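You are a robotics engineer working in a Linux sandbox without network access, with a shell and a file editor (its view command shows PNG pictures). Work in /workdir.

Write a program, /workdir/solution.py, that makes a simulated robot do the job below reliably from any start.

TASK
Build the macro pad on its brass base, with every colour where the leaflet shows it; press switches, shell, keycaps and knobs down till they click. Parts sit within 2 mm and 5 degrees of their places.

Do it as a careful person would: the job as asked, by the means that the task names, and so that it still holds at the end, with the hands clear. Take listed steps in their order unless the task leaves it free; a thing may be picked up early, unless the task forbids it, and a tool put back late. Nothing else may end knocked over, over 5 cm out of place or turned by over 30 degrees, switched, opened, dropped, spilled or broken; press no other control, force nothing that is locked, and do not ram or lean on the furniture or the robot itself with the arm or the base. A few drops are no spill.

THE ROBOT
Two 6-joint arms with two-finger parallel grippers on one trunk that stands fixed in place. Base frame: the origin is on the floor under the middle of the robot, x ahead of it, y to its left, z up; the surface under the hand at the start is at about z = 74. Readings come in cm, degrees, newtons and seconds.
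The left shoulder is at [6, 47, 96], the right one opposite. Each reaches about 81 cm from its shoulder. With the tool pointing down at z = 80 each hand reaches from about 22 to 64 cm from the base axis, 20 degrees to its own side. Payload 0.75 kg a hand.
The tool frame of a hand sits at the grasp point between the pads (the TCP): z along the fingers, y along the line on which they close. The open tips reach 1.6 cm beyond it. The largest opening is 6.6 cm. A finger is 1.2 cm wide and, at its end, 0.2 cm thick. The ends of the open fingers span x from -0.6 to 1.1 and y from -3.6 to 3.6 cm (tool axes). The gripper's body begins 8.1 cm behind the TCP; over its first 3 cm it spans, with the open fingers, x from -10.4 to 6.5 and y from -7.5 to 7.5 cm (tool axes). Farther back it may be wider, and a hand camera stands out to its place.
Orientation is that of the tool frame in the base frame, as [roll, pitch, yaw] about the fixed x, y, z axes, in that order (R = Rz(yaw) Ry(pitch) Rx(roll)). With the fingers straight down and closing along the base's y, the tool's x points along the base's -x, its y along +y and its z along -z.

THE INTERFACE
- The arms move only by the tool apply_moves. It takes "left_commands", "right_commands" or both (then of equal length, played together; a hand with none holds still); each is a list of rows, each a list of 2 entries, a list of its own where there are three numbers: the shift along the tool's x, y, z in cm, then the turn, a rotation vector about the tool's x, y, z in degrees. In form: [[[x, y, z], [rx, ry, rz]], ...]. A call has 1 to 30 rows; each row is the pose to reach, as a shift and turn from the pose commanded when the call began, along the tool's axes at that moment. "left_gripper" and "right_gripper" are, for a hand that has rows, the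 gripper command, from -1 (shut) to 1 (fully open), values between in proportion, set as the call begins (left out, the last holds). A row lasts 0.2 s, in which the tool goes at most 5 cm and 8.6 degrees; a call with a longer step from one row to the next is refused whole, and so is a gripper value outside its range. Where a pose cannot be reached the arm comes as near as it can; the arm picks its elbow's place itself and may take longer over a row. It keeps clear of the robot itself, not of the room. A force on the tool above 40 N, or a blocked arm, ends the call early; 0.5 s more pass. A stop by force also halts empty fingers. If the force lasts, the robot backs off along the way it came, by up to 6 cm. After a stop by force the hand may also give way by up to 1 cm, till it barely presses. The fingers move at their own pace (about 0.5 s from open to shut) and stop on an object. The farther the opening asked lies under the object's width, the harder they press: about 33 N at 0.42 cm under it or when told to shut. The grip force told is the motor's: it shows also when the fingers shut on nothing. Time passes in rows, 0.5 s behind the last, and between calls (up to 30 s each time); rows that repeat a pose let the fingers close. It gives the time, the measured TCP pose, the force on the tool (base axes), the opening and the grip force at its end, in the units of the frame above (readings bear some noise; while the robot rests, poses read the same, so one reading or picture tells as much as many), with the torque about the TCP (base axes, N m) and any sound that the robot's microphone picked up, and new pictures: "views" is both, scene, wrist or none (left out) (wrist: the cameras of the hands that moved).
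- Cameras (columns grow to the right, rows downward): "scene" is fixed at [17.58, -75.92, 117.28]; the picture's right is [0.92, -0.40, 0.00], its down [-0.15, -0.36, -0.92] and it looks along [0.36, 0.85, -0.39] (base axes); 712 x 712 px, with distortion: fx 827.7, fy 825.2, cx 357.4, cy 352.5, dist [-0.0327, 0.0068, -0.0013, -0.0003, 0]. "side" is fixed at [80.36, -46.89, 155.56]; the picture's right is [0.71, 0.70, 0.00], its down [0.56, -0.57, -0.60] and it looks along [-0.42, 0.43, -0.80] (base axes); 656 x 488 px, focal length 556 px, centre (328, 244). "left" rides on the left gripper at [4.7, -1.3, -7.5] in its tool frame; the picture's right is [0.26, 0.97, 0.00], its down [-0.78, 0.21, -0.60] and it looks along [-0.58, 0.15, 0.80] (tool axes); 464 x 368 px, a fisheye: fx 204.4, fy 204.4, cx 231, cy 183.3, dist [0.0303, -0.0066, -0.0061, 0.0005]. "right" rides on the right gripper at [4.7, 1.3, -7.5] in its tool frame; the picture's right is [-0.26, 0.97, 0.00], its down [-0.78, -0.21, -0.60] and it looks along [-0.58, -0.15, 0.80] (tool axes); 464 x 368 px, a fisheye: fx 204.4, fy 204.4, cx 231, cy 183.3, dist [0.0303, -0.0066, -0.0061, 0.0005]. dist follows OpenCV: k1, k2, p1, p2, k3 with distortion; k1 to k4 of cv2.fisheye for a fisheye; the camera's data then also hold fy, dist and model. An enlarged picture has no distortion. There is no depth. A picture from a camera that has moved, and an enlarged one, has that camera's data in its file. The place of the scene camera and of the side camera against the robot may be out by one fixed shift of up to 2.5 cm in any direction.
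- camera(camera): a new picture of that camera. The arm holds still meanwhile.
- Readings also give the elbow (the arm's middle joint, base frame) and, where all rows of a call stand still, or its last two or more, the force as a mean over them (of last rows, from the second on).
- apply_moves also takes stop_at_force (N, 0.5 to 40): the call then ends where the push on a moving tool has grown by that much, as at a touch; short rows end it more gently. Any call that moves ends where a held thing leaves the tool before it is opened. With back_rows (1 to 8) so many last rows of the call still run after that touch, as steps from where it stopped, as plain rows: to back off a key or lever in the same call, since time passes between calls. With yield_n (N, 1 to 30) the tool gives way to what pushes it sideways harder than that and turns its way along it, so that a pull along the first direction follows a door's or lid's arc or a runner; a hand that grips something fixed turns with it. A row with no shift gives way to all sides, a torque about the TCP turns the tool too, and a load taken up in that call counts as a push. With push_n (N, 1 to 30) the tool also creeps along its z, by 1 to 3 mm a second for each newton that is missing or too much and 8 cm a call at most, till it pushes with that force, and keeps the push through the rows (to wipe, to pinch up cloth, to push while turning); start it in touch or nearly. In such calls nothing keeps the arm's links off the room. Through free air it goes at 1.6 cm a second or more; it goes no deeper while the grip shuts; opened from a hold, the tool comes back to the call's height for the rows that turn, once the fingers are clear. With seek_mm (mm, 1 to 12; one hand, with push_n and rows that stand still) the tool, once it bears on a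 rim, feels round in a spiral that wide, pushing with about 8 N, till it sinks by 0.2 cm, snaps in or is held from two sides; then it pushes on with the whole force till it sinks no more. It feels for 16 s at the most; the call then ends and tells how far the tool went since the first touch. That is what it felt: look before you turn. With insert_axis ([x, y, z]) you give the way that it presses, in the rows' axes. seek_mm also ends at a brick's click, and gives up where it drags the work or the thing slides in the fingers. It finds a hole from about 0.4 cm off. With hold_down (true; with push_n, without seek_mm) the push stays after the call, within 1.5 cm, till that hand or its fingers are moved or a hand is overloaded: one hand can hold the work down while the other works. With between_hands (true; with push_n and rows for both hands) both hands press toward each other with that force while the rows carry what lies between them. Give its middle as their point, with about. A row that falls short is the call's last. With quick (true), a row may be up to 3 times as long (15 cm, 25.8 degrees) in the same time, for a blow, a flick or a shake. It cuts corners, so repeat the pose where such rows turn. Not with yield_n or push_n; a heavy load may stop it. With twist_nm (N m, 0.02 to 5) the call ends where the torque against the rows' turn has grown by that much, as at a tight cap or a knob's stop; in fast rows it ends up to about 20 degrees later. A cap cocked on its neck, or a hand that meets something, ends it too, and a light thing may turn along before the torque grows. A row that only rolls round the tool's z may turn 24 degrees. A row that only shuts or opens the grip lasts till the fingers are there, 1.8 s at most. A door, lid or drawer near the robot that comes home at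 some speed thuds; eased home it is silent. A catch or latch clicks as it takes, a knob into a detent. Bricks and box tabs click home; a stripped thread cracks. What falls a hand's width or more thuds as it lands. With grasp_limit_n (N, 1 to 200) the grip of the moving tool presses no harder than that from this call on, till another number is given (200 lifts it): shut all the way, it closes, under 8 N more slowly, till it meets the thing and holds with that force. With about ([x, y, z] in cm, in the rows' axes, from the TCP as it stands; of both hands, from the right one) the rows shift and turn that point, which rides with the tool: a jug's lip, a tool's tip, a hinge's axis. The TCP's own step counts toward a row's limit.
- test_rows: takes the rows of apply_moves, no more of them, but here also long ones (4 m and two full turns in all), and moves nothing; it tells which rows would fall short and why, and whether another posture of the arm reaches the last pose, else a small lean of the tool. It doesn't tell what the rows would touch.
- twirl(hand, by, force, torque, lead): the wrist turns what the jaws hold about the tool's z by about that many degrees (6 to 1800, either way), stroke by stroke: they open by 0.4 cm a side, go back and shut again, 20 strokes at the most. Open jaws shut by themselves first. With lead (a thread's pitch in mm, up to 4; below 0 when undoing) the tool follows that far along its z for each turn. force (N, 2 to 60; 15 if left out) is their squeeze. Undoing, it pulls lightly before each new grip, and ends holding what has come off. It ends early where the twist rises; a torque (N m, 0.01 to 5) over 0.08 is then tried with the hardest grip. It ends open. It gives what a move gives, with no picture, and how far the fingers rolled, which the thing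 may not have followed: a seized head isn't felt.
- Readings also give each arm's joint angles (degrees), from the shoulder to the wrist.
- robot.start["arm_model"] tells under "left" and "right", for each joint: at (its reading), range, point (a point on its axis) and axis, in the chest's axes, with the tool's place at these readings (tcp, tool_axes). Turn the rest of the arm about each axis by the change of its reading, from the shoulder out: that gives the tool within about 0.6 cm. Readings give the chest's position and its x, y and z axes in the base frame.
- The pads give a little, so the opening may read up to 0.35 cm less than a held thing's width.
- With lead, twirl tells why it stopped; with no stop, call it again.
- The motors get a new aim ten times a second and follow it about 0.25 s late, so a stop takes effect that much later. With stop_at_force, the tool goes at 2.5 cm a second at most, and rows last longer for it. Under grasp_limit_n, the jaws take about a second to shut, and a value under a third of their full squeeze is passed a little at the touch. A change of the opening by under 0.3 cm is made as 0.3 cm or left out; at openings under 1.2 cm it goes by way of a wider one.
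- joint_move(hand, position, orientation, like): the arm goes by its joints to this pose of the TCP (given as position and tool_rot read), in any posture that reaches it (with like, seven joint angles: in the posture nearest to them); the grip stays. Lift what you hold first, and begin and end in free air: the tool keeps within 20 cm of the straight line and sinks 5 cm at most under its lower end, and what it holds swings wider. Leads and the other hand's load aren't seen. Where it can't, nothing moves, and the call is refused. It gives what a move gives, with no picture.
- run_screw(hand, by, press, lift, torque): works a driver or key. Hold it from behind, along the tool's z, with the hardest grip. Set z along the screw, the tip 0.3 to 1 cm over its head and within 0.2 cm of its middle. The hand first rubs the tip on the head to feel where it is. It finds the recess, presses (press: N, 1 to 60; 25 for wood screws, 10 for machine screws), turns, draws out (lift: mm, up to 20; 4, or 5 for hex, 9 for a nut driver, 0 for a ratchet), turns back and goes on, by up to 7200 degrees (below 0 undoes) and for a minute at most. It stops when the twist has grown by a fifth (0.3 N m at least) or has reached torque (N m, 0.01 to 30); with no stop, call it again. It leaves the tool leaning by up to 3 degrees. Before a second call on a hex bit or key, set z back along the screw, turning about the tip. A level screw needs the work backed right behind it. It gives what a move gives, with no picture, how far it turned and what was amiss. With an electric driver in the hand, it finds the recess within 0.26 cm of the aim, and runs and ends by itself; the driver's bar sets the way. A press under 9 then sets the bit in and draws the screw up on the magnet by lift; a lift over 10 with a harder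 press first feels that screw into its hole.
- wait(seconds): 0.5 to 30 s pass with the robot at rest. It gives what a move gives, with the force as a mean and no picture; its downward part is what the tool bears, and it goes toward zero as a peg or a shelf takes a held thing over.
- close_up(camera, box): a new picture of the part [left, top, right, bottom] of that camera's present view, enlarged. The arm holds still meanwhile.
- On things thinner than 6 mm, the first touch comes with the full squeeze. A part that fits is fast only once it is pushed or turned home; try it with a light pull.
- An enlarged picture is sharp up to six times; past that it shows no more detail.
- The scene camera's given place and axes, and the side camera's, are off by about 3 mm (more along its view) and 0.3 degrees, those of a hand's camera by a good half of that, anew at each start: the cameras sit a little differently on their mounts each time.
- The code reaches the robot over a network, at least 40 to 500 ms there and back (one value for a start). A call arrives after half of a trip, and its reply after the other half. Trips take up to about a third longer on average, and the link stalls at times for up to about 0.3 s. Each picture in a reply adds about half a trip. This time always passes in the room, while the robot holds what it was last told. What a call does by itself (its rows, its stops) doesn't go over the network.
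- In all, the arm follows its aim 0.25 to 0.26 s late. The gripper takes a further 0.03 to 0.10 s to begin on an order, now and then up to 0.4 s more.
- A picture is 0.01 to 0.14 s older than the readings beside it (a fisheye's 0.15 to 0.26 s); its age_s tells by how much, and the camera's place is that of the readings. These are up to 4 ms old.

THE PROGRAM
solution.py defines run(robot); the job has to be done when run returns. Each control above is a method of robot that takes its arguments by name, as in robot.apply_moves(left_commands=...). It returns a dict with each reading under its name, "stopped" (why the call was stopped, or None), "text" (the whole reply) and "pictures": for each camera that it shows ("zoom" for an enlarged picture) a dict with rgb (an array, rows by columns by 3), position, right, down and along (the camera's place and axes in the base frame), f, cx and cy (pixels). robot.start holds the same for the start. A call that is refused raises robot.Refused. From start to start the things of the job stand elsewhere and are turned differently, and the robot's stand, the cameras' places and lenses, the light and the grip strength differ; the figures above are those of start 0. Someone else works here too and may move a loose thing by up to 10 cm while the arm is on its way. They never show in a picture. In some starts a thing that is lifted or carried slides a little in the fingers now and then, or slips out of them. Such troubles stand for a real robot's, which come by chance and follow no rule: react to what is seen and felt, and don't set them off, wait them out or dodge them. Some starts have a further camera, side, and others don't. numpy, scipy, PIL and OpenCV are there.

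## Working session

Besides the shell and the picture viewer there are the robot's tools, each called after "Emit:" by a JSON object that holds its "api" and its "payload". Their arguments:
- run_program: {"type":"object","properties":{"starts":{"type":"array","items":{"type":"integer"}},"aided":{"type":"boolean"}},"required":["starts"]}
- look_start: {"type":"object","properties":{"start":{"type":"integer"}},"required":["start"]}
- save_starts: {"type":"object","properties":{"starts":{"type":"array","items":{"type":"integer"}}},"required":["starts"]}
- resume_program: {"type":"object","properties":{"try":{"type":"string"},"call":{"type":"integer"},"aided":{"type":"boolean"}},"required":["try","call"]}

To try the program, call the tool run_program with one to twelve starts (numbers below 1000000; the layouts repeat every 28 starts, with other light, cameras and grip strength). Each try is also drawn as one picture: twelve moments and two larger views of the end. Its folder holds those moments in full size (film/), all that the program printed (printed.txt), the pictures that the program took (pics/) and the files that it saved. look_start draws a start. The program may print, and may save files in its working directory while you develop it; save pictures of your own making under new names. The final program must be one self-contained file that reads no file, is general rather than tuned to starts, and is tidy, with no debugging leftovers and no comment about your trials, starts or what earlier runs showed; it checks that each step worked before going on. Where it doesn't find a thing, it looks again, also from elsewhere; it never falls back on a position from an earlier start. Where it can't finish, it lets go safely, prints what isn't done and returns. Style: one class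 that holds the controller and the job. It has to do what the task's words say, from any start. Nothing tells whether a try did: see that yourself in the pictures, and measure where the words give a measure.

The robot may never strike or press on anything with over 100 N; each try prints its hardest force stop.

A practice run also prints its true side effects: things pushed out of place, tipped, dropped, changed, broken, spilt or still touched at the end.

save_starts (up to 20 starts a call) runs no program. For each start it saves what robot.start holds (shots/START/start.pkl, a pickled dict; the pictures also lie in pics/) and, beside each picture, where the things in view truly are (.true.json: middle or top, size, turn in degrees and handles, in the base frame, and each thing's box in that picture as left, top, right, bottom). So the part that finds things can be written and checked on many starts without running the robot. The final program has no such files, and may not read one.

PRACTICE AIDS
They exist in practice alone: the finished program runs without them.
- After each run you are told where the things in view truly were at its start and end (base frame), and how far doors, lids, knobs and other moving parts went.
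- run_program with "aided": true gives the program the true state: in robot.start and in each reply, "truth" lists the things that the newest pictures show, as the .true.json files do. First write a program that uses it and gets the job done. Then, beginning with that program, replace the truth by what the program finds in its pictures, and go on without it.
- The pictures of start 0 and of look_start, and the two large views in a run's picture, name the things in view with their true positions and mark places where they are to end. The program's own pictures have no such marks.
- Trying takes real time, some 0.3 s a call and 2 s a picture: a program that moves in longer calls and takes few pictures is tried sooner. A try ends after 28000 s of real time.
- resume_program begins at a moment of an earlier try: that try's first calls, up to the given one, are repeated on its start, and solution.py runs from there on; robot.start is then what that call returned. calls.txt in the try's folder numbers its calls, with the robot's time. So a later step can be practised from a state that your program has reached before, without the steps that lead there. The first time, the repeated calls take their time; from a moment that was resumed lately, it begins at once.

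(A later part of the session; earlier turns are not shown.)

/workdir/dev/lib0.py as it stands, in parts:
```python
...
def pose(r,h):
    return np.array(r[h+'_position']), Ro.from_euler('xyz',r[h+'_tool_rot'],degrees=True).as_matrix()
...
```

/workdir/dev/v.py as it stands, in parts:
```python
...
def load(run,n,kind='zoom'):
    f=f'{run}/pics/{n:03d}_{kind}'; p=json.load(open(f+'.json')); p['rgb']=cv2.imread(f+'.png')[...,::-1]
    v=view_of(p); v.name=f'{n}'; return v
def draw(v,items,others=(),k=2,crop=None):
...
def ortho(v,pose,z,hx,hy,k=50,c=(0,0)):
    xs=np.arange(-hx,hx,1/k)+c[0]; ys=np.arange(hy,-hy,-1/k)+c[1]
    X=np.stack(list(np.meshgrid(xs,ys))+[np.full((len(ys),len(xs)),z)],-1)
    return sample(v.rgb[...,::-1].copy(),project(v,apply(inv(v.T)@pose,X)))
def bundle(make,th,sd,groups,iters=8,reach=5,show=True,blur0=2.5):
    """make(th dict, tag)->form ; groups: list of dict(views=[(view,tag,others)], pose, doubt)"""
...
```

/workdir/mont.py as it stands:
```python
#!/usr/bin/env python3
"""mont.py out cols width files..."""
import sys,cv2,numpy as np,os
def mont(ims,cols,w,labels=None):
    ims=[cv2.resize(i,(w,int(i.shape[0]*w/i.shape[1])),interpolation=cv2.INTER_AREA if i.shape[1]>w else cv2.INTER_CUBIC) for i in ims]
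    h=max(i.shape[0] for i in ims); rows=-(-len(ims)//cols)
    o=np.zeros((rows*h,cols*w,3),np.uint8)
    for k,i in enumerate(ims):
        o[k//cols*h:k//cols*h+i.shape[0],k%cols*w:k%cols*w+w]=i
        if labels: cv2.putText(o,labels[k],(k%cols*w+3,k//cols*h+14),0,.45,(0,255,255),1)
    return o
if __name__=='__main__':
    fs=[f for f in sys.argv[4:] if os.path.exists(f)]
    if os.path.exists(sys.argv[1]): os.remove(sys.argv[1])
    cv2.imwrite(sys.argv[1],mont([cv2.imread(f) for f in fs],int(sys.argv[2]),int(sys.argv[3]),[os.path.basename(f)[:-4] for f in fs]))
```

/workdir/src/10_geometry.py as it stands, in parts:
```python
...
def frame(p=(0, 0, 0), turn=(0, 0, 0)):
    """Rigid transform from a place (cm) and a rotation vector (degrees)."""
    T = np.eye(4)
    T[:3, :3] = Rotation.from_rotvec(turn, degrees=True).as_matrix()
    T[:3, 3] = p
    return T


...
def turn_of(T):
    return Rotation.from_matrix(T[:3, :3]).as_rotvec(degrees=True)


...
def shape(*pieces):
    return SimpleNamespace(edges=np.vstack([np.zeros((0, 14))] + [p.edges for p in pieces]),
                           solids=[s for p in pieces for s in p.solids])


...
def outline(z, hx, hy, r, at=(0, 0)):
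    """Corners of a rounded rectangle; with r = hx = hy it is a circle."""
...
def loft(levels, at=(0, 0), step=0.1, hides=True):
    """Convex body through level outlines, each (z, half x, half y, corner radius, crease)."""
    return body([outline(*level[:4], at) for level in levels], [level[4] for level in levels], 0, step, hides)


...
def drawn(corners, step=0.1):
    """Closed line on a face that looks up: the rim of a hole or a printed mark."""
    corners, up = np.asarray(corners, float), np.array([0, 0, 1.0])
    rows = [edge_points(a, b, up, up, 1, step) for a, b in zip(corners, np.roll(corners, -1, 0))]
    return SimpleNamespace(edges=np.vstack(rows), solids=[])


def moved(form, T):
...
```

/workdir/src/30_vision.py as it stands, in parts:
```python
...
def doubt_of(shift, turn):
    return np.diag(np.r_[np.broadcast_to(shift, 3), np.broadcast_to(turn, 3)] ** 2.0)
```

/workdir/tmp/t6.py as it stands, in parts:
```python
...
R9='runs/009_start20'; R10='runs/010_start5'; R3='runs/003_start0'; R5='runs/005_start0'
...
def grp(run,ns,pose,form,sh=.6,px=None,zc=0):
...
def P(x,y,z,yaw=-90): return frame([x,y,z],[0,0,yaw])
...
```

```bash
cd /workdir && cat src/30_vision.py dev/v.py
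```

```text
# ---------------------------------------------------------------- pictures

def view_of(picture):
    """A picture with its camera's place and the colour slopes that edges are sought in."""
    T = np.eye(4)
    T[:3, :3] = Rotation.from_matrix(np.array([picture[k] for k in ("right", "down", "along")]).T).as_matrix()
    T[:3, 3] = picture["position"]
    rgb = np.ascontiguousarray(picture["rgb"], np.uint8)
    return SimpleNamespace(rgb=rgb, T=T, f=np.array([picture["f"], picture.get("fy", picture["f"])], float),
                           c=np.array([picture["cx"], picture["cy"]], float) - PIXEL_CENTRE,
                           model=picture.get("model"), dist=picture.get("dist"), slopes=None)


def halved(view):
    rows, columns = (n // 2 for n in view.rgb.shape[:2])
    rgb = cv2.resize(view.rgb[:2 * rows, :2 * columns], (columns, rows), interpolation=cv2.INTER_AREA)
    return SimpleNamespace(**{**vars(view), "rgb": rgb, "f": view.f / 2, "c": (view.c - 0.5) / 2, "slopes": None})


def project(view, points):
    """Pixels of points given in the camera's own frame."""
    x, y, z = np.moveaxis(points, -1, 0)
    if view.model == "fisheye":
        rho = np.hypot(x, y) + 1e-9
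        theta = np.arctan2(rho, z)
        scale = np.minimum(theta, 1.4)
        scale = theta * (1 + sum(k * scale ** (2 * i + 2) for i, k in enumerate(view.dist))) / rho
        x, y = x * scale, y * scale
    else:
        z = np.maximum(z, 1e-3)
        x, y = x / z, y / z
        if view.model == "radial":
            k1, k2, p1, p2, k3 = view.dist
            r = np.minimum(x * x + y * y, 1.0)
            s = 1 + k1 * r + k2 * r ** 2 + k3 * r ** 3
            x, y = x * s + 2 * p1 * x * y + p2 * (r + 2 * x * x), y * s + p1 * (r + 2 * y * y) + 2 * p2 * x * y
    return np.stack([x, y], -1) * view.f + view.c


def in_picture(view, pixels, margin=4):
    rows, columns = view.rgb.shape[:2]
    inside = (pixels > margin).all(-1) & (pixels < np.array([columns, rows]) - 1 - margin).all(-1)
    if view.model == "fisheye":
        inside &= np.linalg.norm(pixels - view.c, axis=-1) < columns * 0.475
    return inside


def sample(image, pixels):
    pixels = pixels.astype(np.float32)
    return cv2.remap(image, pixels[..., 0], pixels[..., 1], cv2.INTER_LINEAR, borderMode=cv2.BORDER_REPLICATE)


def slopes_of(view):
    if view.slopes is None:
        light = cv2.GaussianBlur(view.rgb.astype(np.float32), (0, 0), 0.9)
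        level = np.sqrt(light + 6)
        grey = level.mean(2, keepdims=True)
        level = grey + 1.6 * (level - grey)
        view.slopes = [cv2.Sobel(level, cv2.CV_32F, *d, ksize=3) / 8 for d in ((1, 0), (0, 1))]
    return view.slopes


def seen_edges(view, form, pose, others, gap=4.0):
    """Edge points of a shape that a view should show, about `gap` pixels apart.

    Gives their rows in form.edges, pixels, picture normals, how they move along
    these normals as the shape shifts and turns (cm, degrees), and their weights.
    """
    to_camera = inv(view.T) @ pose
    eye = inv(to_camera)[:3, 3]
    e = form.edges
    look = unit(eye - e[:, :3])
    a, b = (look * e[:, 6:9]).sum(1), (look * e[:, 9:12]).sum(1)
    rows = np.flatnonzero((a * b < 0) | ((e[:, 12] > 0) & (np.minimum(a, b) > 0.05)))
    rows = rows[in_picture(view, project(view, apply(to_camera, e[rows, :3])))]
    places = e[rows, :3]
    pixels = project(view, apply(to_camera, places))
    shift = np.stack([project(view, apply(to_camera, places + 0.01 * d)) - pixels for d in np.eye(3)], -1) / 0.01
    along = np.einsum("nij,nj->ni", shift, e[rows, 3:6])
    length = np.linalg.norm(along, axis=1) * e[rows, 13]
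    keep = np.diff(np.floor(np.cumsum(np.r_[0, length]) / gap)) > 0
    keep[keep] = ~hidden(form, eye, places[keep])
    for other, other_pose in others:
        T = inv(other_pose) @ pose
        keep[keep] = ~hidden(other, apply(T, eye), apply(T, places[keep]))
    normal = unit(along[keep])[:, ::-1] * [1, -1]
    move = np.einsum("ni,nij->nj", normal, shift[keep])
    move = np.hstack([move, np.radians(np.cross(places[keep], move))])
    return SimpleNamespace(rows=rows[keep], pixels=pixels[keep], normal=normal, move=move,
                           weight=np.clip(length[keep] / gap, 1, 2))


def edge_peaks(view, points, reach, most=6):
    """The likeliest picture edges across each point: their offsets in pixels and strengths (0 to 1)."""
    offsets = np.arange(-reach - 1, reach + 2)
    along = points.normal[:, ::-1] * [-1, 1]
    line = points.pixels[:, None] + offsets[None, :, None] * points.normal[:, None]
    gx, gy = (sum(sample(g, line + k * along[:, None]) for k in (-1.5, 0, 1.5)) / 3 for g in slopes_of(view))
    nx, ny = points.normal[:, 0, None, None], points.normal[:, 1, None, None]
    across = np.sqrt(((gx * nx + gy * ny) ** 2).mean(2))
    askew = ((gx * ny - gy * nx) ** 2).mean(2)[:, 1:-1]
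    left, mid, right = across[:, :-2], across[:, 1:-1], across[:, 2:]
    strength = (0.75 * mid ** 2 / (mid ** 2 + 0.13 ** 2) + 0.25 * mid / (mid + 0.6)) \
        * np.exp(-askew / (mid ** 2 + 1e-6) / 0.25) * ((mid > left) & (mid >= right))
    strength *= in_picture(view, line[:, 1:-1], 1)
    place = offsets[1:-1] + np.clip(0.5 * (right - left) / (2 * mid - left - right + 1e-9), -0.5, 0.5)
    best = np.argsort(-strength, 1)[:, :most]
    return np.take_along_axis(place, best, 1), np.take_along_axis(strength, best, 1)


def best_shift(move, weight, place, strength, root, rng):
    """Small change of pose that lays most edge points on picture edges, by narrowing random search.

    The change is root @ u, with u expected to be about normal.
    """
    gain = move @ root
    spread = np.sqrt((gain ** 2).sum(1))
    reach = int(np.abs(place).max()) + 2
    grid = np.arange(-reach, reach + 0.25, 0.5, dtype=np.float32)
    gaps = (grid[None, None] - place[:, :, None].astype(np.float32)) ** 2
    first = np.arange(len(move)) * len(grid)
    pool = np.zeros((1, gain.shape[1]))
    blur = max(1.0, float(np.median(spread)) * 0.35)
    size = 1.2
    for level in range(9):
        table = (strength[:, :, None].astype(np.float32) * np.exp(gaps / (-2 * blur ** 2))).max(1)
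        table[:, [0, -1]] = 0
        table = (table - table.mean(1, keepdims=True) * 0.5) * weight[:, None]
        count = 1500 if level == 0 else 500
        noise = rng.normal(size=(count, gain.shape[1]))
        if level:
            stiff = np.eye(gain.shape[1]) / size ** 2 + gain.T @ gain / (len(gain) * blur ** 2) * 3
            noise = noise @ np.linalg.cholesky(np.linalg.inv(stiff)).T
        tries = np.vstack([pool, pool[rng.integers(len(pool), size=count)] + noise * (1 if level else size)])
        cell = np.clip(((tries @ gain.T + reach) * 2 + 0.5).astype(np.int32), 0, len(grid) - 1)
        score = table.ravel()[cell + first].sum(1) / weight.sum() - 0.004 * (tries ** 2).sum(1)
        pool = tries[np.argsort(-score)[:max(4, 40 - 6 * level)]]
        blur, size = max(1.0, blur * 0.7), size * 0.85
    return root @ pool[0]


def fit(views, form, pose, doubt, others=(), seed=0):
    """Pose of a shape that best lays its edges on those in the views.

    `doubt` is the covariance of the first guess, as a shift and turn in the shape's
    own frame. Gives the pose, its covariance, the share of the edge points that
    found an edge (`score`) and their number.
    """
    rng, guess = np.random.default_rng(seed), pose
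    root = np.linalg.cholesky(doubt)
    belief = np.linalg.inv(doubt)
    result = SimpleNamespace(pose=pose, doubt=doubt, score=0.0, count=0)
    for narrow in (1.0, 0.3, 0.1, 0.0, 0.0):
        seen = [(v, seen_edges(v, form, pose, others)) for v in views]
        seen = [(v, s) for v, s in seen if len(s.rows)]
        if sum(len(s.rows) for _, s in seen) < 12:
            return SimpleNamespace(pose=guess, doubt=doubt, score=0.0, count=0)
        spreads = [narrow * np.median(np.linalg.norm(s.move @ root, axis=1)) for _, s in seen]
        if 0 < narrow < 1 and max(spreads) < 1.5:
            continue
        for k, (view, points) in enumerate(seen):
            while spreads[k] > 20 and len(points.rows) > 30:
                view, spreads[k] = halved(view), spreads[k] / 2
                points = seen_edges(view, form, pose, others)
            seen[k] = view, points
        seen = [(v, s) for v, s in seen if len(s.rows)]
        move = np.vstack([s.move for _, s in seen])
        weight = np.concatenate([s.weight for _, s in seen])
        back = inv(pose) @ guess
        mean = np.r_[back[:3, 3], turn_of(back)]
        reach = int(np.clip(3 * max(spreads) + 4, 4, 64))
        peaks = [edge_peaks(v, s, reach, 9 if reach > 20 else 4) for v, s in seen]
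        place, strength = (np.vstack(p) for p in zip(*peaks))
        change = np.zeros(6)
        if narrow:
            few = slice(None, None, 1 + len(move) // 300)
            change = best_shift(move[few], weight[few], place[few], strength[few], root * narrow, rng)
        for blur in (1.5, 1.2, 1.0, 0.8, 0.8, 0.8):
            miss = place - (move @ change)[:, None]
            like = strength * np.exp(-0.5 * (miss / blur) ** 2)
            share = like / (like.sum(1, keepdims=True) + 0.15)
            pull = share.sum(1) * weight * min(1.0, 60 / weight.sum()) / 0.7 ** 2
            aim = (share * place).sum(1) / (share.sum(1) + 1e-9)
            info = belief + (move.T * pull) @ move
            change = np.linalg.solve(info, belief @ mean + move.T @ (pull * aim))
        pose = pose @ frame(change[:3], change[3:])
        found = (strength * np.exp(-0.5 * ((place - (move @ change)[:, None]) / 1.2) ** 2)).max(1)
        result = SimpleNamespace(pose=pose, doubt=np.linalg.inv(info), count=len(found),
                                 score=float(found @ weight / weight.sum()))
    return result


def doubt_of(shift, turn):
    return np.diag(np.r_[np.broadcast_to(shift, 3), np.broadcast_to(turn, 3)] ** 2.0)


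import glob,json,os,sys,pickle,time
sys.path.insert(0,'/workdir')
for _f in sorted(glob.glob('/workdir/src/[0-3]*.py')): exec(compile(open(_f).read(),_f,'exec'))
from mont import mont
np.set_printoptions(precision=2,suppress=True,linewidth=200)
def load(run,n,kind='zoom'):
    f=f'{run}/pics/{n:03d}_{kind}'; p=json.load(open(f+'.json')); p['rgb']=cv2.imread(f+'.png')[...,::-1]
    v=view_of(p); v.name=f'{n}'; return v
def draw(v,items,others=(),k=2,crop=None):
    im=cv2.resize(v.rgb[...,::-1],None,fx=k,fy=k,interpolation=cv2.INTER_CUBIC); allp=[]
    for i,(form,pose) in enumerate(items):
        s=seen_edges(v,form,pose,list(others)+[it for j,it in enumerate(items) if j!=i],3.0)
        for p in s.pixels: cv2.circle(im,tuple(np.round(((p+.5)*k-.5)*16).astype(int)),12,[(0,0,255),(255,0,255),(255,255,0)][i%3],-1,cv2.LINE_AA,4)
        allp.append(s.pixels)
    allp=np.vstack(allp)
    if crop is not None and len(allp):
        c=(allp.min(0)+allp.max(0))/2*k; w=int(((allp.max(0)-allp.min(0)).max()/2+crop)*k)
        im=cv2.getRectSubPix(im,(2*w,2*w),tuple(np.round(c)+.5))
    return im
def ortho(v,pose,z,hx,hy,k=50,c=(0,0)):
    xs=np.arange(-hx,hx,1/k)+c[0]; ys=np.arange(hy,-hy,-1/k)+c[1]
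    X=np.stack(list(np.meshgrid(xs,ys))+[np.full((len(ys),len(xs)),z)],-1)
    return sample(v.rgb[...,::-1].copy(),project(v,apply(inv(v.T)@pose,X)))
def bundle(make,th,sd,groups,iters=8,reach=5,show=True,blur0=2.5):
    """make(th dict, tag)->form ; groups: list of dict(views=[(view,tag,others)], pose, doubt)"""
    th=dict(th); keys=list(sd); th0=np.array([th[k] for k in keys]); n=len(keys)
    for g in groups: g.setdefault('guess',g['pose'])
    for it in range(iters):
        cache={}
        def forms(tag):
            if tag not in cache:
                f0=make(th,tag); D=[]
                for k in keys:
                    for eps in (2e-5,-2e-5):
                        f1=make({**th,k:th[k]+eps},tag)
                        if f1.edges.shape==f0.edges.shape: break
                    D.append((f1.edges[:,:3]-f0.edges[:,:3])/eps if f1.edges.shape==f0.edges.shape else 0*f0.edges[:,:3])
                cache[tag]=(f0,np.stack(D,-1))
            return cache[tag]
        N=n+6*len(groups); H=np.zeros((N,N)); b=np.zeros(N); sc=[]
        w=1/np.array([sd[k] for k in keys])**2; H[:n,:n]=np.diag(w); b[:n]=w*(th0-[th[k] for k in keys])
        blur=max(.8,blur0*.75**it)
        for gi,g in enumerate(groups):
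            sl=slice(n+6*gi,n+6*gi+6); B=np.linalg.inv(g['doubt']); back=inv(g['pose'])@g['guess']
            H[sl,sl]+=B; b[sl]+=B@np.r_[back[:3,3],turn_of(back)]; ss=[]
            for v,tag,others in g['views']:
                f0,D=forms(tag); s=seen_edges(v,f0,g['pose'],others,3.)
                if not len(s.rows): continue
                pl,st=edge_peaks(v,s,int(reach+2*blur),4); like=st*np.exp(-.5*(pl/blur)**2); sh=like/(like.sum(1,keepdims=True)+.15)
                aim=(sh*pl).sum(1)/(sh.sum(1)+1e-9); pull=sh.sum(1)*s.weight
                A=np.zeros((len(aim),N)); A[:,sl]=s.move; A[:,:n]=np.einsum('ni,nik->nk',s.move[:,:3],D[s.rows])
                H+=(A.T*pull)@A; b+=A.T@(pull*aim); ss.append(like.max(1))
            sc.append(np.concatenate(ss).mean() if ss else 0)
        d=np.linalg.solve(H,b)
        for i,k in enumerate(keys): th[k]+=d[i]
        for gi,g in enumerate(groups): g['pose']=g['pose']@frame(d[n+6*gi:n+6*gi+3],d[n+6*gi+3:n+6*gi+6])
    S=np.sqrt(np.diag(np.linalg.inv(H)))
    if show: print({k:(round(float(th[k]),3),round(float(S[i]),3)) for i,k in enumerate(keys)}); print('scores',np.array(sc))
    return th
def logof(run):
    L=pickle.load(open(run+'/log.pkl','rb')); files={}
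    for f in sorted(glob.glob(run+'/pics/*.json')):
        if 'true' in f: continue
        kind=f.split('_')[-1][:-5]; files.setdefault(kind,[]).append(int(os.path.basename(f).split('_')[0]))
    return L,files
def zooms(run):
    L,files=logof(run); out={}; ids=iter(files['zoom']); r=L[0][2]
    for name,k,rr,cmd in L:
        if 'left_position' in rr: r=rr
        if name=='close_up': out[next(ids)]=(k['camera'],r)
    return out
def tool_of(r,h):
    T=np.eye(4); T[:3,:3]=Rotation.from_euler('xyz',r[h+'_tool_rot'],degrees=True).as_matrix(); T[:3,3]=r[h+'_position']; return T
```

```bash
cd /workdir && cat dev/lib0.py tmp/t6.py tmp/t7.py mont.py
```

```text
import numpy as np, pickle
from scipy.spatial.transform import Rotation as Ro
def pose(r,h):
    return np.array(r[h+'_position']), Ro.from_euler('xyz',r[h+'_tool_rot'],degrees=True).as_matrix()
RB=np.array([[0,-1,0],[-1,0,0],[0,0,-1.]]).T
RA=np.array([[0,1,0],[1,0,0],[0,0,-1.]]).T
R0=np.diag([-1,1,-1.])
def rot(v): return Ro.from_rotvec(v,degrees=True).as_matrix()
class Kin:
    def __init__(s,m,chest):
        k=[0,1,3,4,5,6]
        s.q0=np.radians(np.array(m['at'])[k]); s.pt=np.array(m['point'])[k]+chest; s.ax=np.array(m['axis'])[k]
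        s.ax/=np.linalg.norm(s.ax,axis=1)[:,None]
        s.p0=np.array(m['tcp'])+chest; s.R0=Ro.from_matrix(np.array(m['tool_axes']).T).as_matrix()
    def fk(s,q):
        R=np.eye(3); t=np.zeros(3); A=[];P=[]
        for i in range(6):
            A.append(R@s.ax[i]); P.append(R@s.pt[i]+t)
            Q=Ro.from_rotvec(s.ax[i]*(q[i]-s.q0[i])).as_matrix()
            t=t+R@(s.pt[i]-Q@s.pt[i]); R=R@Q
        p=R@s.p0+t; A=np.array(A)
        return p,R@s.R0,np.vstack([np.cross(A,p-np.array(P)).T,A.T])
    def ik(s,p,R,q):
        q=np.array(q)
        for i in range(30):
            a,B,J=s.fk(q); e=np.r_[p-a,Ro.from_matrix(R@B.T).as_rotvec()]
            d=np.linalg.solve(J,e); q+=d*min(1,.3/(np.abs(d).max()+1e-12))
            if np.abs(d).max()<1e-7: break
        return q
def jq(r,h): return np.radians(np.array(r[h+'_joint angles'])[[0,1,3,4,5,6]])
def strip(r):
    o={k:v for k,v in r.items() if k!='pictures'}
    o['pictures']={k:{a:b for a,b in v.items() if a!='rgb'} for k,v in r.get('pictures',{}).items()}
    return o
class C:
    def __init__(s,robot):
        s.robot=robot; s.r=robot.start; s.log=[('start',{},strip(s.r),None)]
        s.cmd={h:pose(s.r,h) for h in('left','right')}
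        s.kin={h:Kin(s.r['arm_model'][h],np.array([0,0,96.])) for h in s.cmd}
    def call(s,name,**k):
        r=getattr(s.robot,name)(**k); s.log.append((name,k,strip(r),dict(s.cmd))); return r
    def save(s): pickle.dump(s.log,open('log.pkl','wb'))
    def go(s,h,p,R,step=3,hold=1,**k):
        p0,R0=s.cmd[h]; d=R0.T@(np.array(p)-p0); w=Ro.from_matrix(R0.T@R).as_rotvec(degrees=True)
        n=int(max(1,np.ceil(np.linalg.norm(d)/step),np.ceil(np.linalg.norm(w)/8)))
        rows=[[list(d*(i+1)/n),list(w*(i+1)/n)] for i in range(n)]; rows+=[rows[-1]]*hold
        s.cmd[h]=(np.array(p,float),R)
        s.r=s.call('apply_moves',**{h+'_commands':rows},**k)
        if s.r['stopped']: print(s.r['stopped'])
        return s.r
    def qcmd(s,h): return s.kin[h].ik(*s.cmd[h],jq(s.r,h))
    def goq(s,h,q,**k):
        p,R,_=s.kin[h].fk(q); return s.go(h,p,R,**k)
    def zoom(s,h,X,times):
        p,R=pose(s.r,h); sg=1 if h=='right' else -1
        c=p+R@[4.7,1.3*sg,-7.5]; A=np.array([[-.26*sg,.97,0],[-.78,-.21*sg,-.6],[-.58,-.15*sg,.8]])@R.T
        v=A@(np.array(X)-c); rho=np.hypot(v[0],v[1])+1e-9; th=np.arctan2(rho,v[2]); u=np.array([231,183.3])+204.4*th*v[:2]/rho
        w=232/times
        return s.call('close_up',camera=h,box=[float(max(0,u[0]-w)),float(max(0,u[1]-w)),float(min(464,u[0]+w)),float(min(368,u[1]+w))])
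exec(open('dev/v.py').read())
R9='runs/009_start20'; R10='runs/010_start5'; R3='runs/003_start0'; R5='runs/005_start0'
ZZ={R9:zooms(R9),R10:zooms(R10)}
def grp(run,ns,pose,form,sh=.6,px=None,zc=0):
    vs=[];
    for n in ns:
        v=load(run,n); o=[]; hand=False
        if run in ZZ and ZZ[run][n][0] in('left','right'):
            h,r=ZZ[run][n]; o=[(finger_shape(r[h+'_gripper_width']-.4),tool_of(r,h)@frame([.1,0,.2]))]; hand=True
        if run==R5: hand=True
        if vs: v.T=vs[0][0].T
        vs.append((v,0,o))
    D=doubt_of(sh,3 if hand else .5)
    if px is not None:
        v=vs[0][0]; c=apply(inv(v.T)@pose,[0,0,zc]); n=np.r_[(np.array(px)*v.rgb.shape[1]-v.c)/v.f,1]*c[2]; pose=shifted(pose,v.T[:3,:3]@(n-c)); D=doubt_of(.2,2 if hand else .5)
    best=max((fit([v for v,_,_ in vs],form,pose,D,vs[0][2],seed=k) for k in range(3)),key=lambda r:r.score)
    return dict(views=vs,pose=best.pose,doubt=D,guess=pose)
def P(x,y,z,yaw=-90): return frame([x,y,z],[0,0,yaw])
def show(make,th,G,cols=5,w=400,crop=15):
    f=make(th,0); cv2.imwrite('tmp/a.png',mont([draw(v,[(f,g['pose'])],o,k=2,crop=crop) for g in G for v,_,o in g['views']],cols,w))
def cross(z,a,b): return drawn([(x,y,z) for x,y in((a,b),(b,b),(b,a),(-b,a),(-b,b),(-a,b),(-a,-b),(-b,-b),(-b,-a),(b,-a),(b,-b),(a,-b))],.05)
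exec(open('tmp/t6.py').read())
def sw(t,_):
    return shape(loft([(0,t['l0'],t['l0'],.05,1),(t['zl'],t['l1'],t['l1'],.05,0),(t['zf'],t['l1'],t['l1'],.05,0)],step=.05),
      slab(t['zf'],t['zf']+t['ft'],.78,.78,.02,step=.05),
      loft([(t['zf']+t['ft'],t['u0'],t['u0'],.09,1),(t['zu']-.06,t['u1'],t['u1'],.09,1),(t['zu'],t['u1']-.06,t['u1']-.06,.06,0)],step=.05),
      slab(t['zu'],t['zs'],t['s'],t['s2'],.01,step=.05,foot=0),slab(t['zu'],t['zs'],t['s2'],t['s'],.01,step=.05,foot=0),drawn(outline(t['zu'],t['qx'],t['qy'],.01),.05))
th=dict(l0=.55,zl=.2,l1=.68,zf=.5,ft=.08,u0=.69,zu=1.14,u1=.62,zs=1.5,s=.2,s2=.06,qx=.32,qy=.36)
f=sw(th,0)
def g(run,n,p,px): return grp(run,[n],p,f,px=np.array(px)/400,zc=.65)
G=[g(R10,4,P(61.8,-26,75.2,-87),(168,187)),g(R10,4,P(62,-30.2,75.2,-87),(296,277)),g(R10,4,P(61.6,-21.8,75.2,-87),(55,106)),g(R10,47,P(61.8,-26,75.2,-87),(268,200)),g(R10,50,P(61.8,-26,75.2,-87),(333,133)),g(R10,50,P(62,-30.2,75.2,-87),(96,208)),g(R10,54,P(62,-30.2,75.2,-87),(86,147)),grp(R9,[82],P(56.5,-25.7,75.2),f),grp(R9,[101],P(56.5,-25.7,75.2),f),grp(R3,[6],P(55.8,-31.2,75.2),f)]
sd={k:.05 for k in th}; sd['zf']=.001
th=bundle(sw,th,sd,G,iters=12,blur0=4); show(sw,th,G)
for g in G: print(g['pose'][:3,3]-g['guess'][:3,3],turn_of(g['pose']@inv(g['guess'])))
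#!/usr/bin/env python3
"""mont.py out cols width files..."""
import sys,cv2,numpy as np,os
def mont(ims,cols,w,labels=None):
    ims=[cv2.resize(i,(w,int(i.shape[0]*w/i.shape[1])),interpolation=cv2.INTER_AREA if i.shape[1]>w else cv2.INTER_CUBIC) for i in ims]
    h=max(i.shape[0] for i in ims); rows=-(-len(ims)//cols)
    o=np.zeros((rows*h,cols*w,3),np.uint8)
    for k,i in enumerate(ims):
        o[k//cols*h:k//cols*h+i.shape[0],k%cols*w:k%cols*w+w]=i
        if labels: cv2.putText(o,labels[k],(k%cols*w+3,k//cols*h+14),0,.45,(0,255,255),1)
    return o
if __name__=='__main__':
    fs=[f for f in sys.argv[4:] if os.path.exists(f)]
    if os.path.exists(sys.argv[1]): os.remove(sys.argv[1])
    cv2.imwrite(sys.argv[1],mont([cv2.imread(f) for f in fs],int(sys.argv[2]),int(sys.argv[3]),[os.path.basename(f)[:-4] for f in fs]))
```

View /workdir/start0/pics/000_side.png

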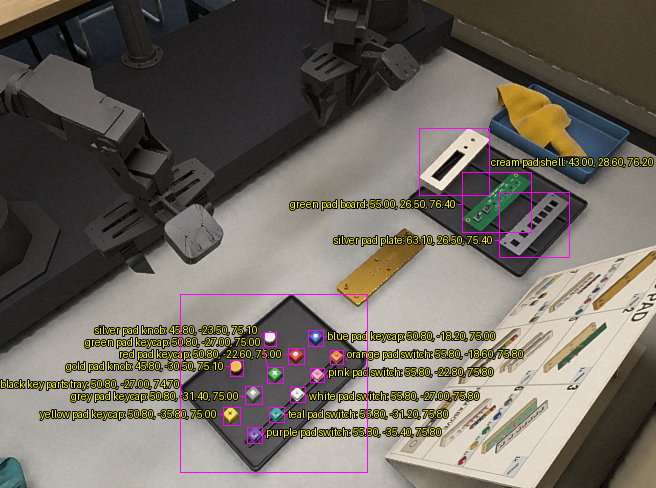

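```bash
cd /workdir && python3 mont.py tmp/a.png 4 380 runs/009_start20/pics/{004,013,021,036,052,065,080,081,099,100,108,043}_zoom.png; ls runs; cat shots/20/pics/000_scene.true.json | head -c 2500
```

```text
003_start0
004_start0
005_start0
006_start0
007_start0
008_start3
009_start20
010_start5
{"time_s": 0.0, "things": [{"name": "green pad board", "centre": [55.0, 31.5, 76.4], "size": [17.2, 4.2, 2.4], "yaw": -90.0, "tilt": 0, "foot_top_z": [75.2, 77.5], "box": [296, 302, 363, 346]}, {"name": "silver pad plate", "centre": [63.1, 31.5, 75.4], "size": [17.2, 4.2, 0.5], "yaw": -90.0, "tilt": 0, "foot_top_z": [75.2, 75.7], "box": [349, 294, 420, 338]}, {"name": "cream pad shell", "centre": [45.8, 27.3, 76.2], "size": [18.2, 5.2, 1.6], "yaw": -69.0, "tilt": 0, "foot_top_z": [75.4, 77.0], "box": [217, 307, 328, 364]}, {"name": "teal pad switch", "centre": [56.5, -25.7, 75.8], "size": [1.6, 1.6, 1.8], "yaw": -90.0, "tilt": 0, "foot_top_z": [74.9, 76.7], "box": [554, 530, 581, 553]}, {"name": "orange pad switch", "centre": [56.5, -13.1, 75.8], "size": [1.6, 1.6, 1.8], "yaw": -90.0, "tilt": 0, "foot_top_z": [74.9, 76.7], "box": [481, 458, 504, 478]}, {"name": "purple pad switch", "centre": [56.5, -29.9, 75.8], "size": [1.6, 1.6, 1.8], "yaw": -90.0, "tilt": 0, "foot_top_z": [74.9, 76.7], "box": [584, 559, 613, 584]}, {"name": "pink pad switch", "centre": [56.5, -17.3, 75.8], "size": [1.6, 1.6, 1.8], "yaw": -90.0, "tilt": 0, "foot_top_z": [74.9, 76.7], "box": [503, 480, 527, 501]}, {"name": "white pad switch", "centre": [56.5, -21.5, 75.8], "size": [1.6, 1.6, 1.8], "yaw": -90.0, "tilt": 0, "foot_top_z": [74.9, 76.7], "box": [527, 504, 553, 525]}, {"name": "red pad keycap", "centre": [51.5, -17.1, 75.0], "size": [1.8, 1.8, 1.2], "yaw": -90.0, "tilt": 0, "foot_top_z": [74.4, 75.5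], "box": [449, 496, 476, 520]}, {"name": "yellow pad keycap", "centre": [51.5, -30.3, 75.0], "size": [1.8, 1.8, 1.2], "yaw": -90.0, "tilt": 0, "foot_top_z": [74.4, 75.5], "box": [525, 584, 559, 614]}, {"name": "green pad keycap", "centre": [51.5, -21.5, 75.0], "size": [1.8, 1.8, 1.2], "yaw": -90.0, "tilt": 0, "foot_top_z": [74.4, 75.5], "box": [471, 523, 501, 548]}, {"name": "blue pad keycap", "centre": [51.5, -12.7, 75.0], "size": [1.8, 1.8, 1.2], "yaw": -90.0, "tilt": 0, "foot_top_z": [74.4, 75.5], "box": [428, 473, 454, 495]}, {"name": "grey pad keycap", "centre": [51.5, -25.9, 75.0], "size": [1.8, 1.8, 1.2], "yaw": -90.0, "tilt": 0, "foot_top_z": [74.4, 75.5], "box": [497, 551, 529, 579]}, {"name": "gold pad knob", "centre": [46.5, -25.0, 75.1], "size": [1.9, 1.9, 1.5], "yaw": -90.0, "tilt": 0, "foot_top_z": [74.4, 75.9], "box": [437, 554, 463, 584]}, {"name": "silver pad knob", "centre": [46.5, -18.0, 75.1], "size": [1.9, 1.9, 1.5], "yaw": -90.0, "tilt": 0, "foot_top_z": [74.4,
```

View /workdir/tmp/a.png

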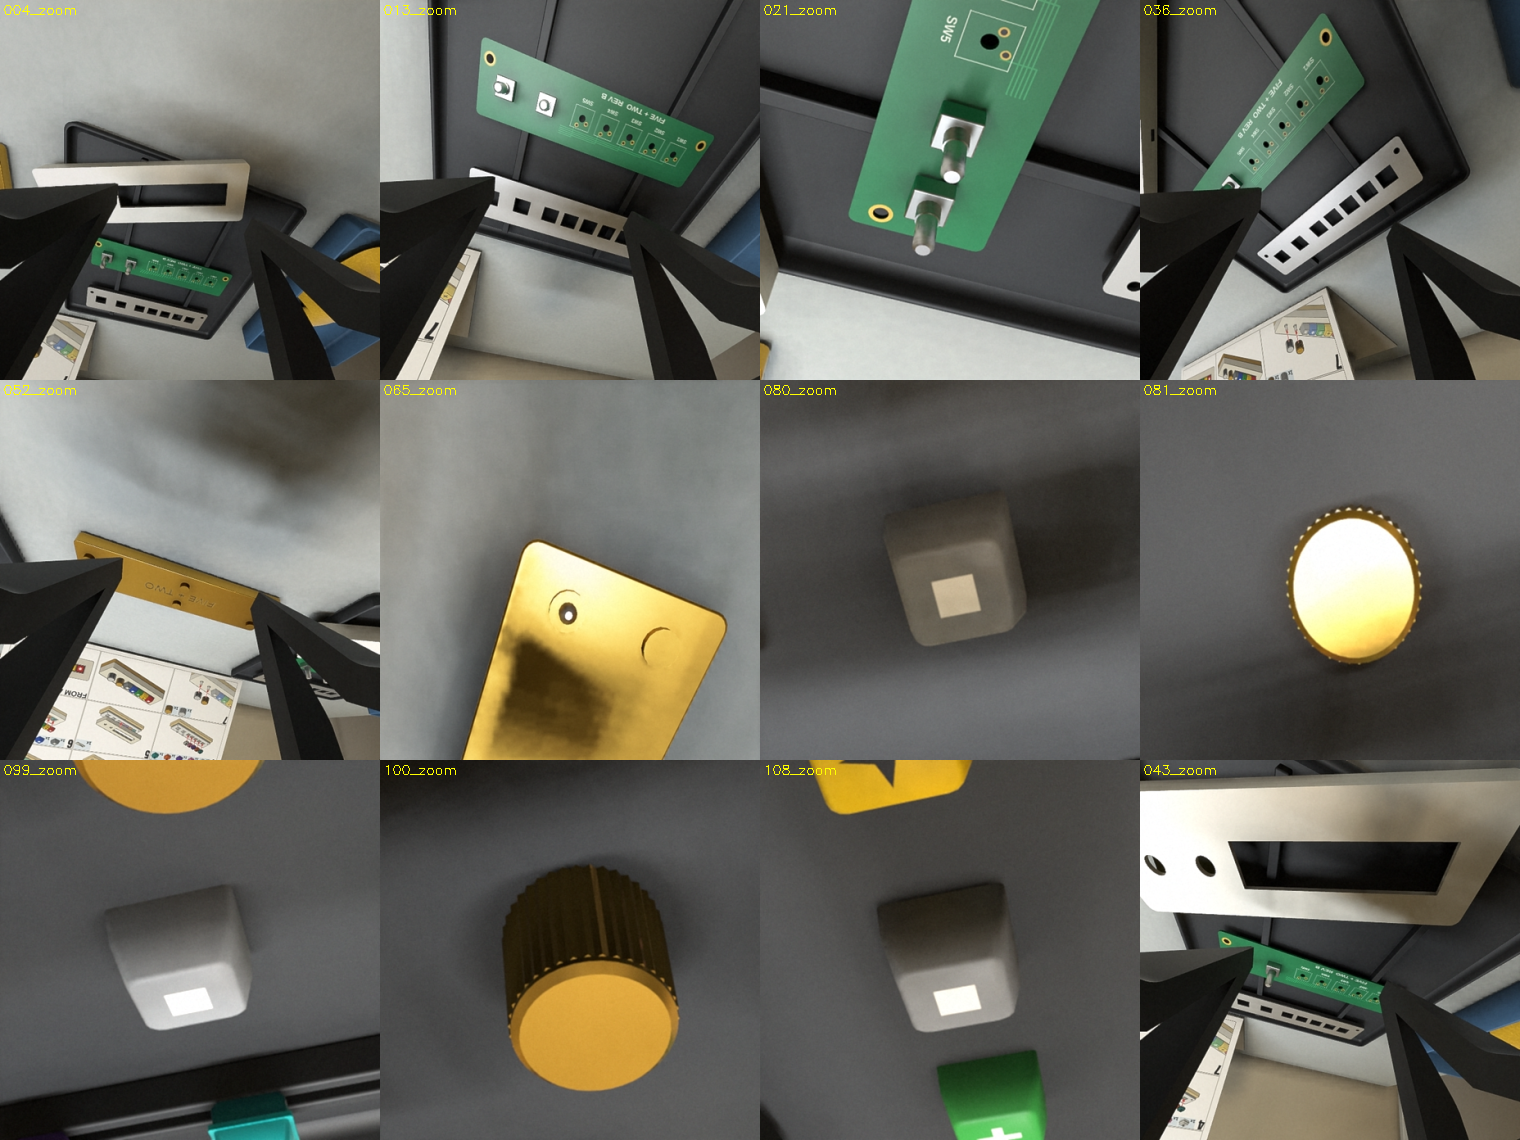

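```bash
cd /workdir && python3 mont.py tmp/a.png 4 380 runs/010_start5/pics/{005,006,007,008,048,049,051,055}_zoom.png runs/003_start0/pics/{004,005,007,009}_zoom.png
```

```text
(no output)
```

View /workdir/tmp/a.png

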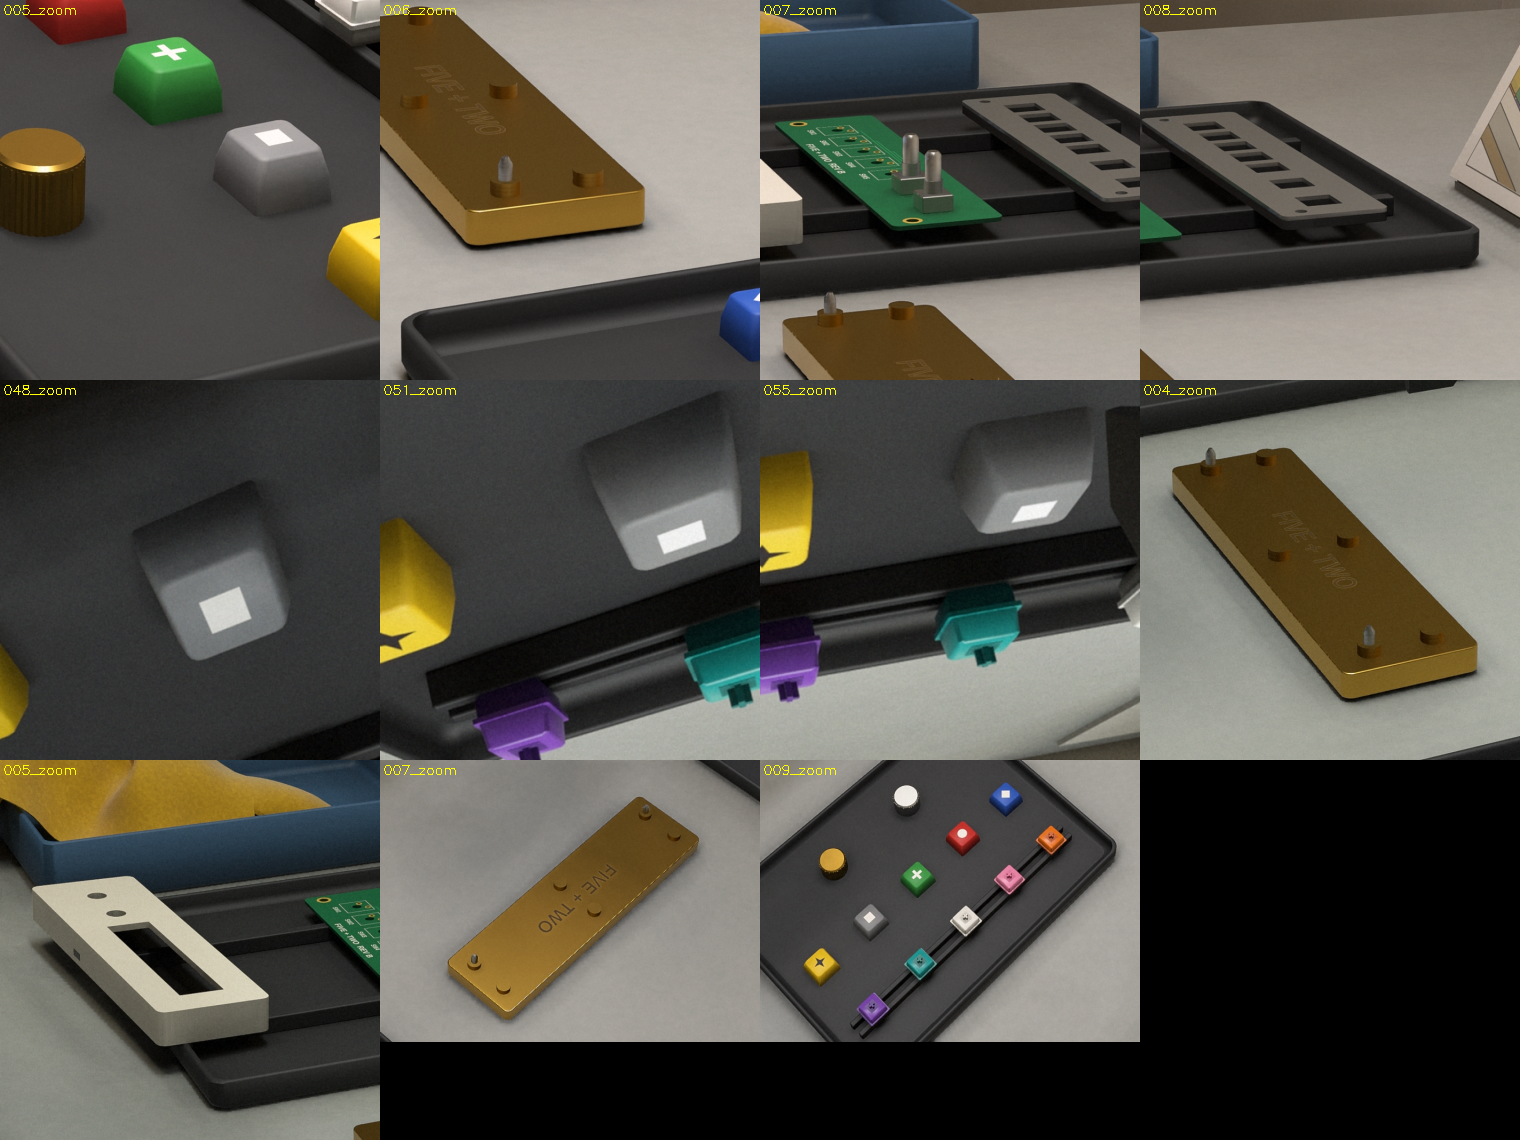

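```bash
cd /workdir && cat > tmp/t8.py <<'EOF'
exec(open('tmp/t6.py').read())
def cap(t,tag):
    m=drawn(outline(t['h'],t['m'],t['m'],.005),.05)
    return shape(loft([(0,.9,.9,t['r0'],1),(t['z1'],t['w1'],t['w1'],t['r1'],0),(t['h']-t['c'],t['w2'],t['w2'],t['r2'],0),(t['h'],t['w3'],t['w3'],t['r2']*.8,0)],step=.05),m)
th=dict(h=1.15,m=.27,r0=.08,z1=.4,w1=.84,r1=.14,c=.08,w2=.66,r2=.2,w3=.58)
f=cap(th,0)
def g(run,n,p,px): return grp(run,[n],p,f,px=np.array(px)/380,zc=.55)
G=[g(R10,5,P(56.4,-26.4,74.4,-87),(272,165)),g(R10,48,P(56.4,-26.4,74.4,-87),(213,190)),g(R10,51,P(56.4,-26.4,74.4,-87),(290,105)),g(R10,55,P(56.4,-26.4,74.4,-87),(265,92)),
 g(R9,80,P(51.5,-25.9,74.4),(195,190)),g(R9,99,P(51.5,-25.9,74.4),(180,198)),g(R9,108,P(51.5,-25.9,74.4),(190,195))]
sd={k:.05 for k in th}; sd['z1']=.001; sd['c']=.001
th=bundle(cap,th,sd,G,iters=12,blur0=4); 
f=cap(th,0); ims=[draw(v,[(f,g['pose'])],o,k=2,crop=15) for g in G for v,_,o in g['views']]
for g in G: print(g['pose'][:3,3]-g['guess'][:3,3],turn_of(g['pose']@inv(g['guess'])))
def knob(t,_):
    return shape(loft([(0,.95,.95,.95,1),(t['h']-t['c'],.95,.95,.95,1),(t['h'],t['r'],t['r'],t['r'],1)],step=.05))
th=dict(h=1.5,c=.1,r=.83); f=knob(th,0)
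def g(run,n,p,px): return grp(run,[n],p,f,px=np.array(px)/380,zc=.75)
G=[g(R9,81,P(46.5,-25,74.4),(212,205)),g(R9,100,P(46.5,-25,74.4),(210,215)),g(R10,5,P(51.7,-25.7,74.4),(38,182))]
for x in G: x['doubt']=doubt_of(1,(1.5,1.5,.1))
th=bundle(knob,th,{k:.05 for k in th},G,iters=12,blur0=4);f=knob(th,0)
ims+=[draw(v,[(f,g['pose'])],o,k=2,crop=15) for g in G for v,_,o in g['views']]
cv2.imwrite('tmp/a.png',mont(ims,5,300))
EOF
python3 tmp/t8.py
```

```text
{'h': (1.175, 0.004), 'm': (0.295, 0.001), 'r0': (0.081, 0.008), 'z1': (0.4, 0.001), 'w1': (0.903, 0.002), 'r1': (0.076, 0.01), 'c': (0.08, 0.001), 'w2': (0.755, 0.002), 'r2': (0.212, 0.008), 'w3': (0.651, 0.004)}
scores [0.64 0.69 0.32 0.35 0.65 0.66 0.56]
[-0.27 -0.48  0.28] [-0.06  0.28 -0.35]
[-0.09  0.02  0.39] [-2.28 -1.82  3.02]
[ 0.49 -0.17 -0.33] [-2.3   2.72  3.29]
[0.14 0.08 0.06] [-2.12 -0.48  2.76]
[-0.19  0.07  0.56] [ 0.22  0.53 -2.41]
[-0.24  0.1   0.28] [ 1.02 -0.16 -2.59]
[-0.06 -0.23  0.38] [ 0.93  0.53 -3.23]
{'h': (1.499, 0.004), 'c': (0.091, 0.002), 'r': (0.858, 0.001)}
scores [0.6  0.61 0.7 ]
```

View /workdir/tmp/a.png

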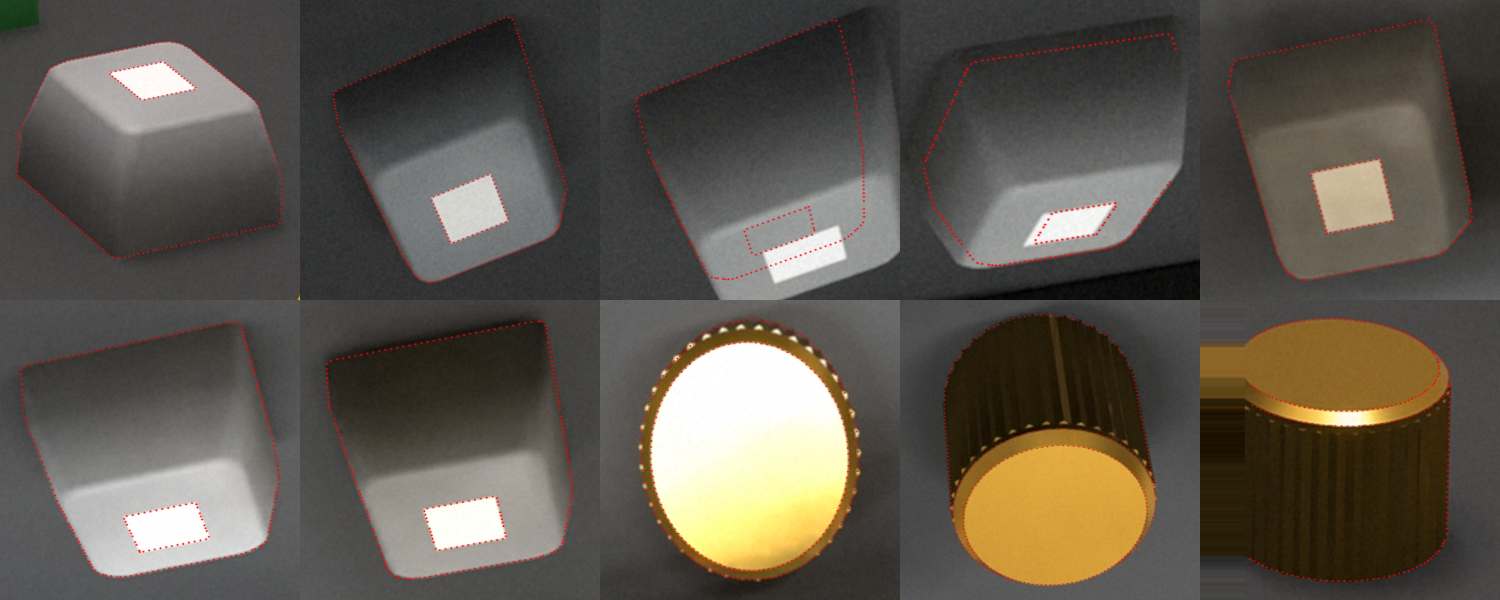

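```bash
cd /workdir && sed -i 's/D=doubt_of(.2,2 if hand else .5)/D=doubt_of(.4,2 if hand else .5)/' tmp/t6.py && cat > tmp/t8.py <<'EOF'
exec(open('tmp/t6.py').read())
def cap(t,tag):
    m=drawn(outline(t['h'],t['m'],t['m'],.005),.05)
    return shape(loft([(0,.9,.9,t['r0'],1),(t['z1'],t['w1'],t['w1'],t['r1'],0),(t['h']-t['c'],t['w2'],t['w2'],t['r2'],0),(t['h'],t['w3'],t['w3'],t['r2']*.8,0)],step=.05),m)
th=dict(h=1.15,m=.29,r0=.08,z1=.4,w1=.9,r1=.08,c=.08,w2=.75,r2=.2,w3=.66)
f=cap(th,0)
def g(run,n,p,px): return grp(run,[n],p,f,px=np.array(px)/380,zc=.55)
G=[g(R10,5,P(56.4,-26.4,74.4,-87),(272,165)),g(R10,48,P(56.4,-26.4,74.4,-87),(213,190)),g(R10,51,P(56.4,-26.4,74.8,-87),(290,105)),g(R10,55,P(56.4,-26.4,74.8,-87),(265,92)),
 g(R9,80,P(51.5,-25.9,74.4),(195,190)),g(R9,99,P(51.5,-25.9,74.4),(180,198)),g(R9,108,P(51.5,-25.9,74.4),(190,195))]
sd={k:.05 for k in th}; sd['z1']=.1; sd['c']=.03
th=bundle(cap,th,sd,G,iters=16,blur0=4); 
f=cap(th,0); ims=[draw(v,[(f,g['pose'])],o,k=2,crop=15) for g in G[:4] for v,_,o in g['views']]
# marks
v=load(R3,9); from_=[(50.8,-18.2),(50.8,-22.6),(50.8,-27),(50.8,-31.4),(50.8,-35.8)]
f0=shape(loft([(0,.9,.9,.08,1),(th['z1'],.9,.9,.08,0),(th['h']-th['c'],th['w2'],th['w2'],th['r2'],0),(th['h'],th['w3'],th['w3'],th['r2']*.8,0)],step=.05))
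row=shape(*[moved(f0,frame([-y-27,0,0])) for x,y in from_]); r=fit([v],row,P(50.8,-27,74.4),doubt_of(.6,.5)); print(r.score,r.pose[:3,3])
for x,y in from_: ims.append(ortho(v,r.pose@frame([-y-27,0,0]),th['h'],1,1,150))
v=load(R10,5); ims.append(ortho(v,G[0]['pose']@frame([-4.4,0,0]),th['h'],1,1,150))
cv2.imwrite('tmp/a.png',mont(ims,5,300))
EOF
python3 tmp/t8.py
```

```text
{'h': (1.173, 0.004), 'm': (0.295, 0.001), 'r0': (0.078, 0.008), 'z1': (0.524, 0.011), 'w1': (0.879, 0.003), 'r1': (0.092, 0.009), 'c': (0.077, 0.004), 'w2': (0.752, 0.003), 'r2': (0.21, 0.008), 'w3': (0.65, 0.004)}
scores [0.66 0.7  0.74 0.63 0.66 0.68 0.58]
0.7781612898914501 [ 49.66 -27.43  74.76]
```

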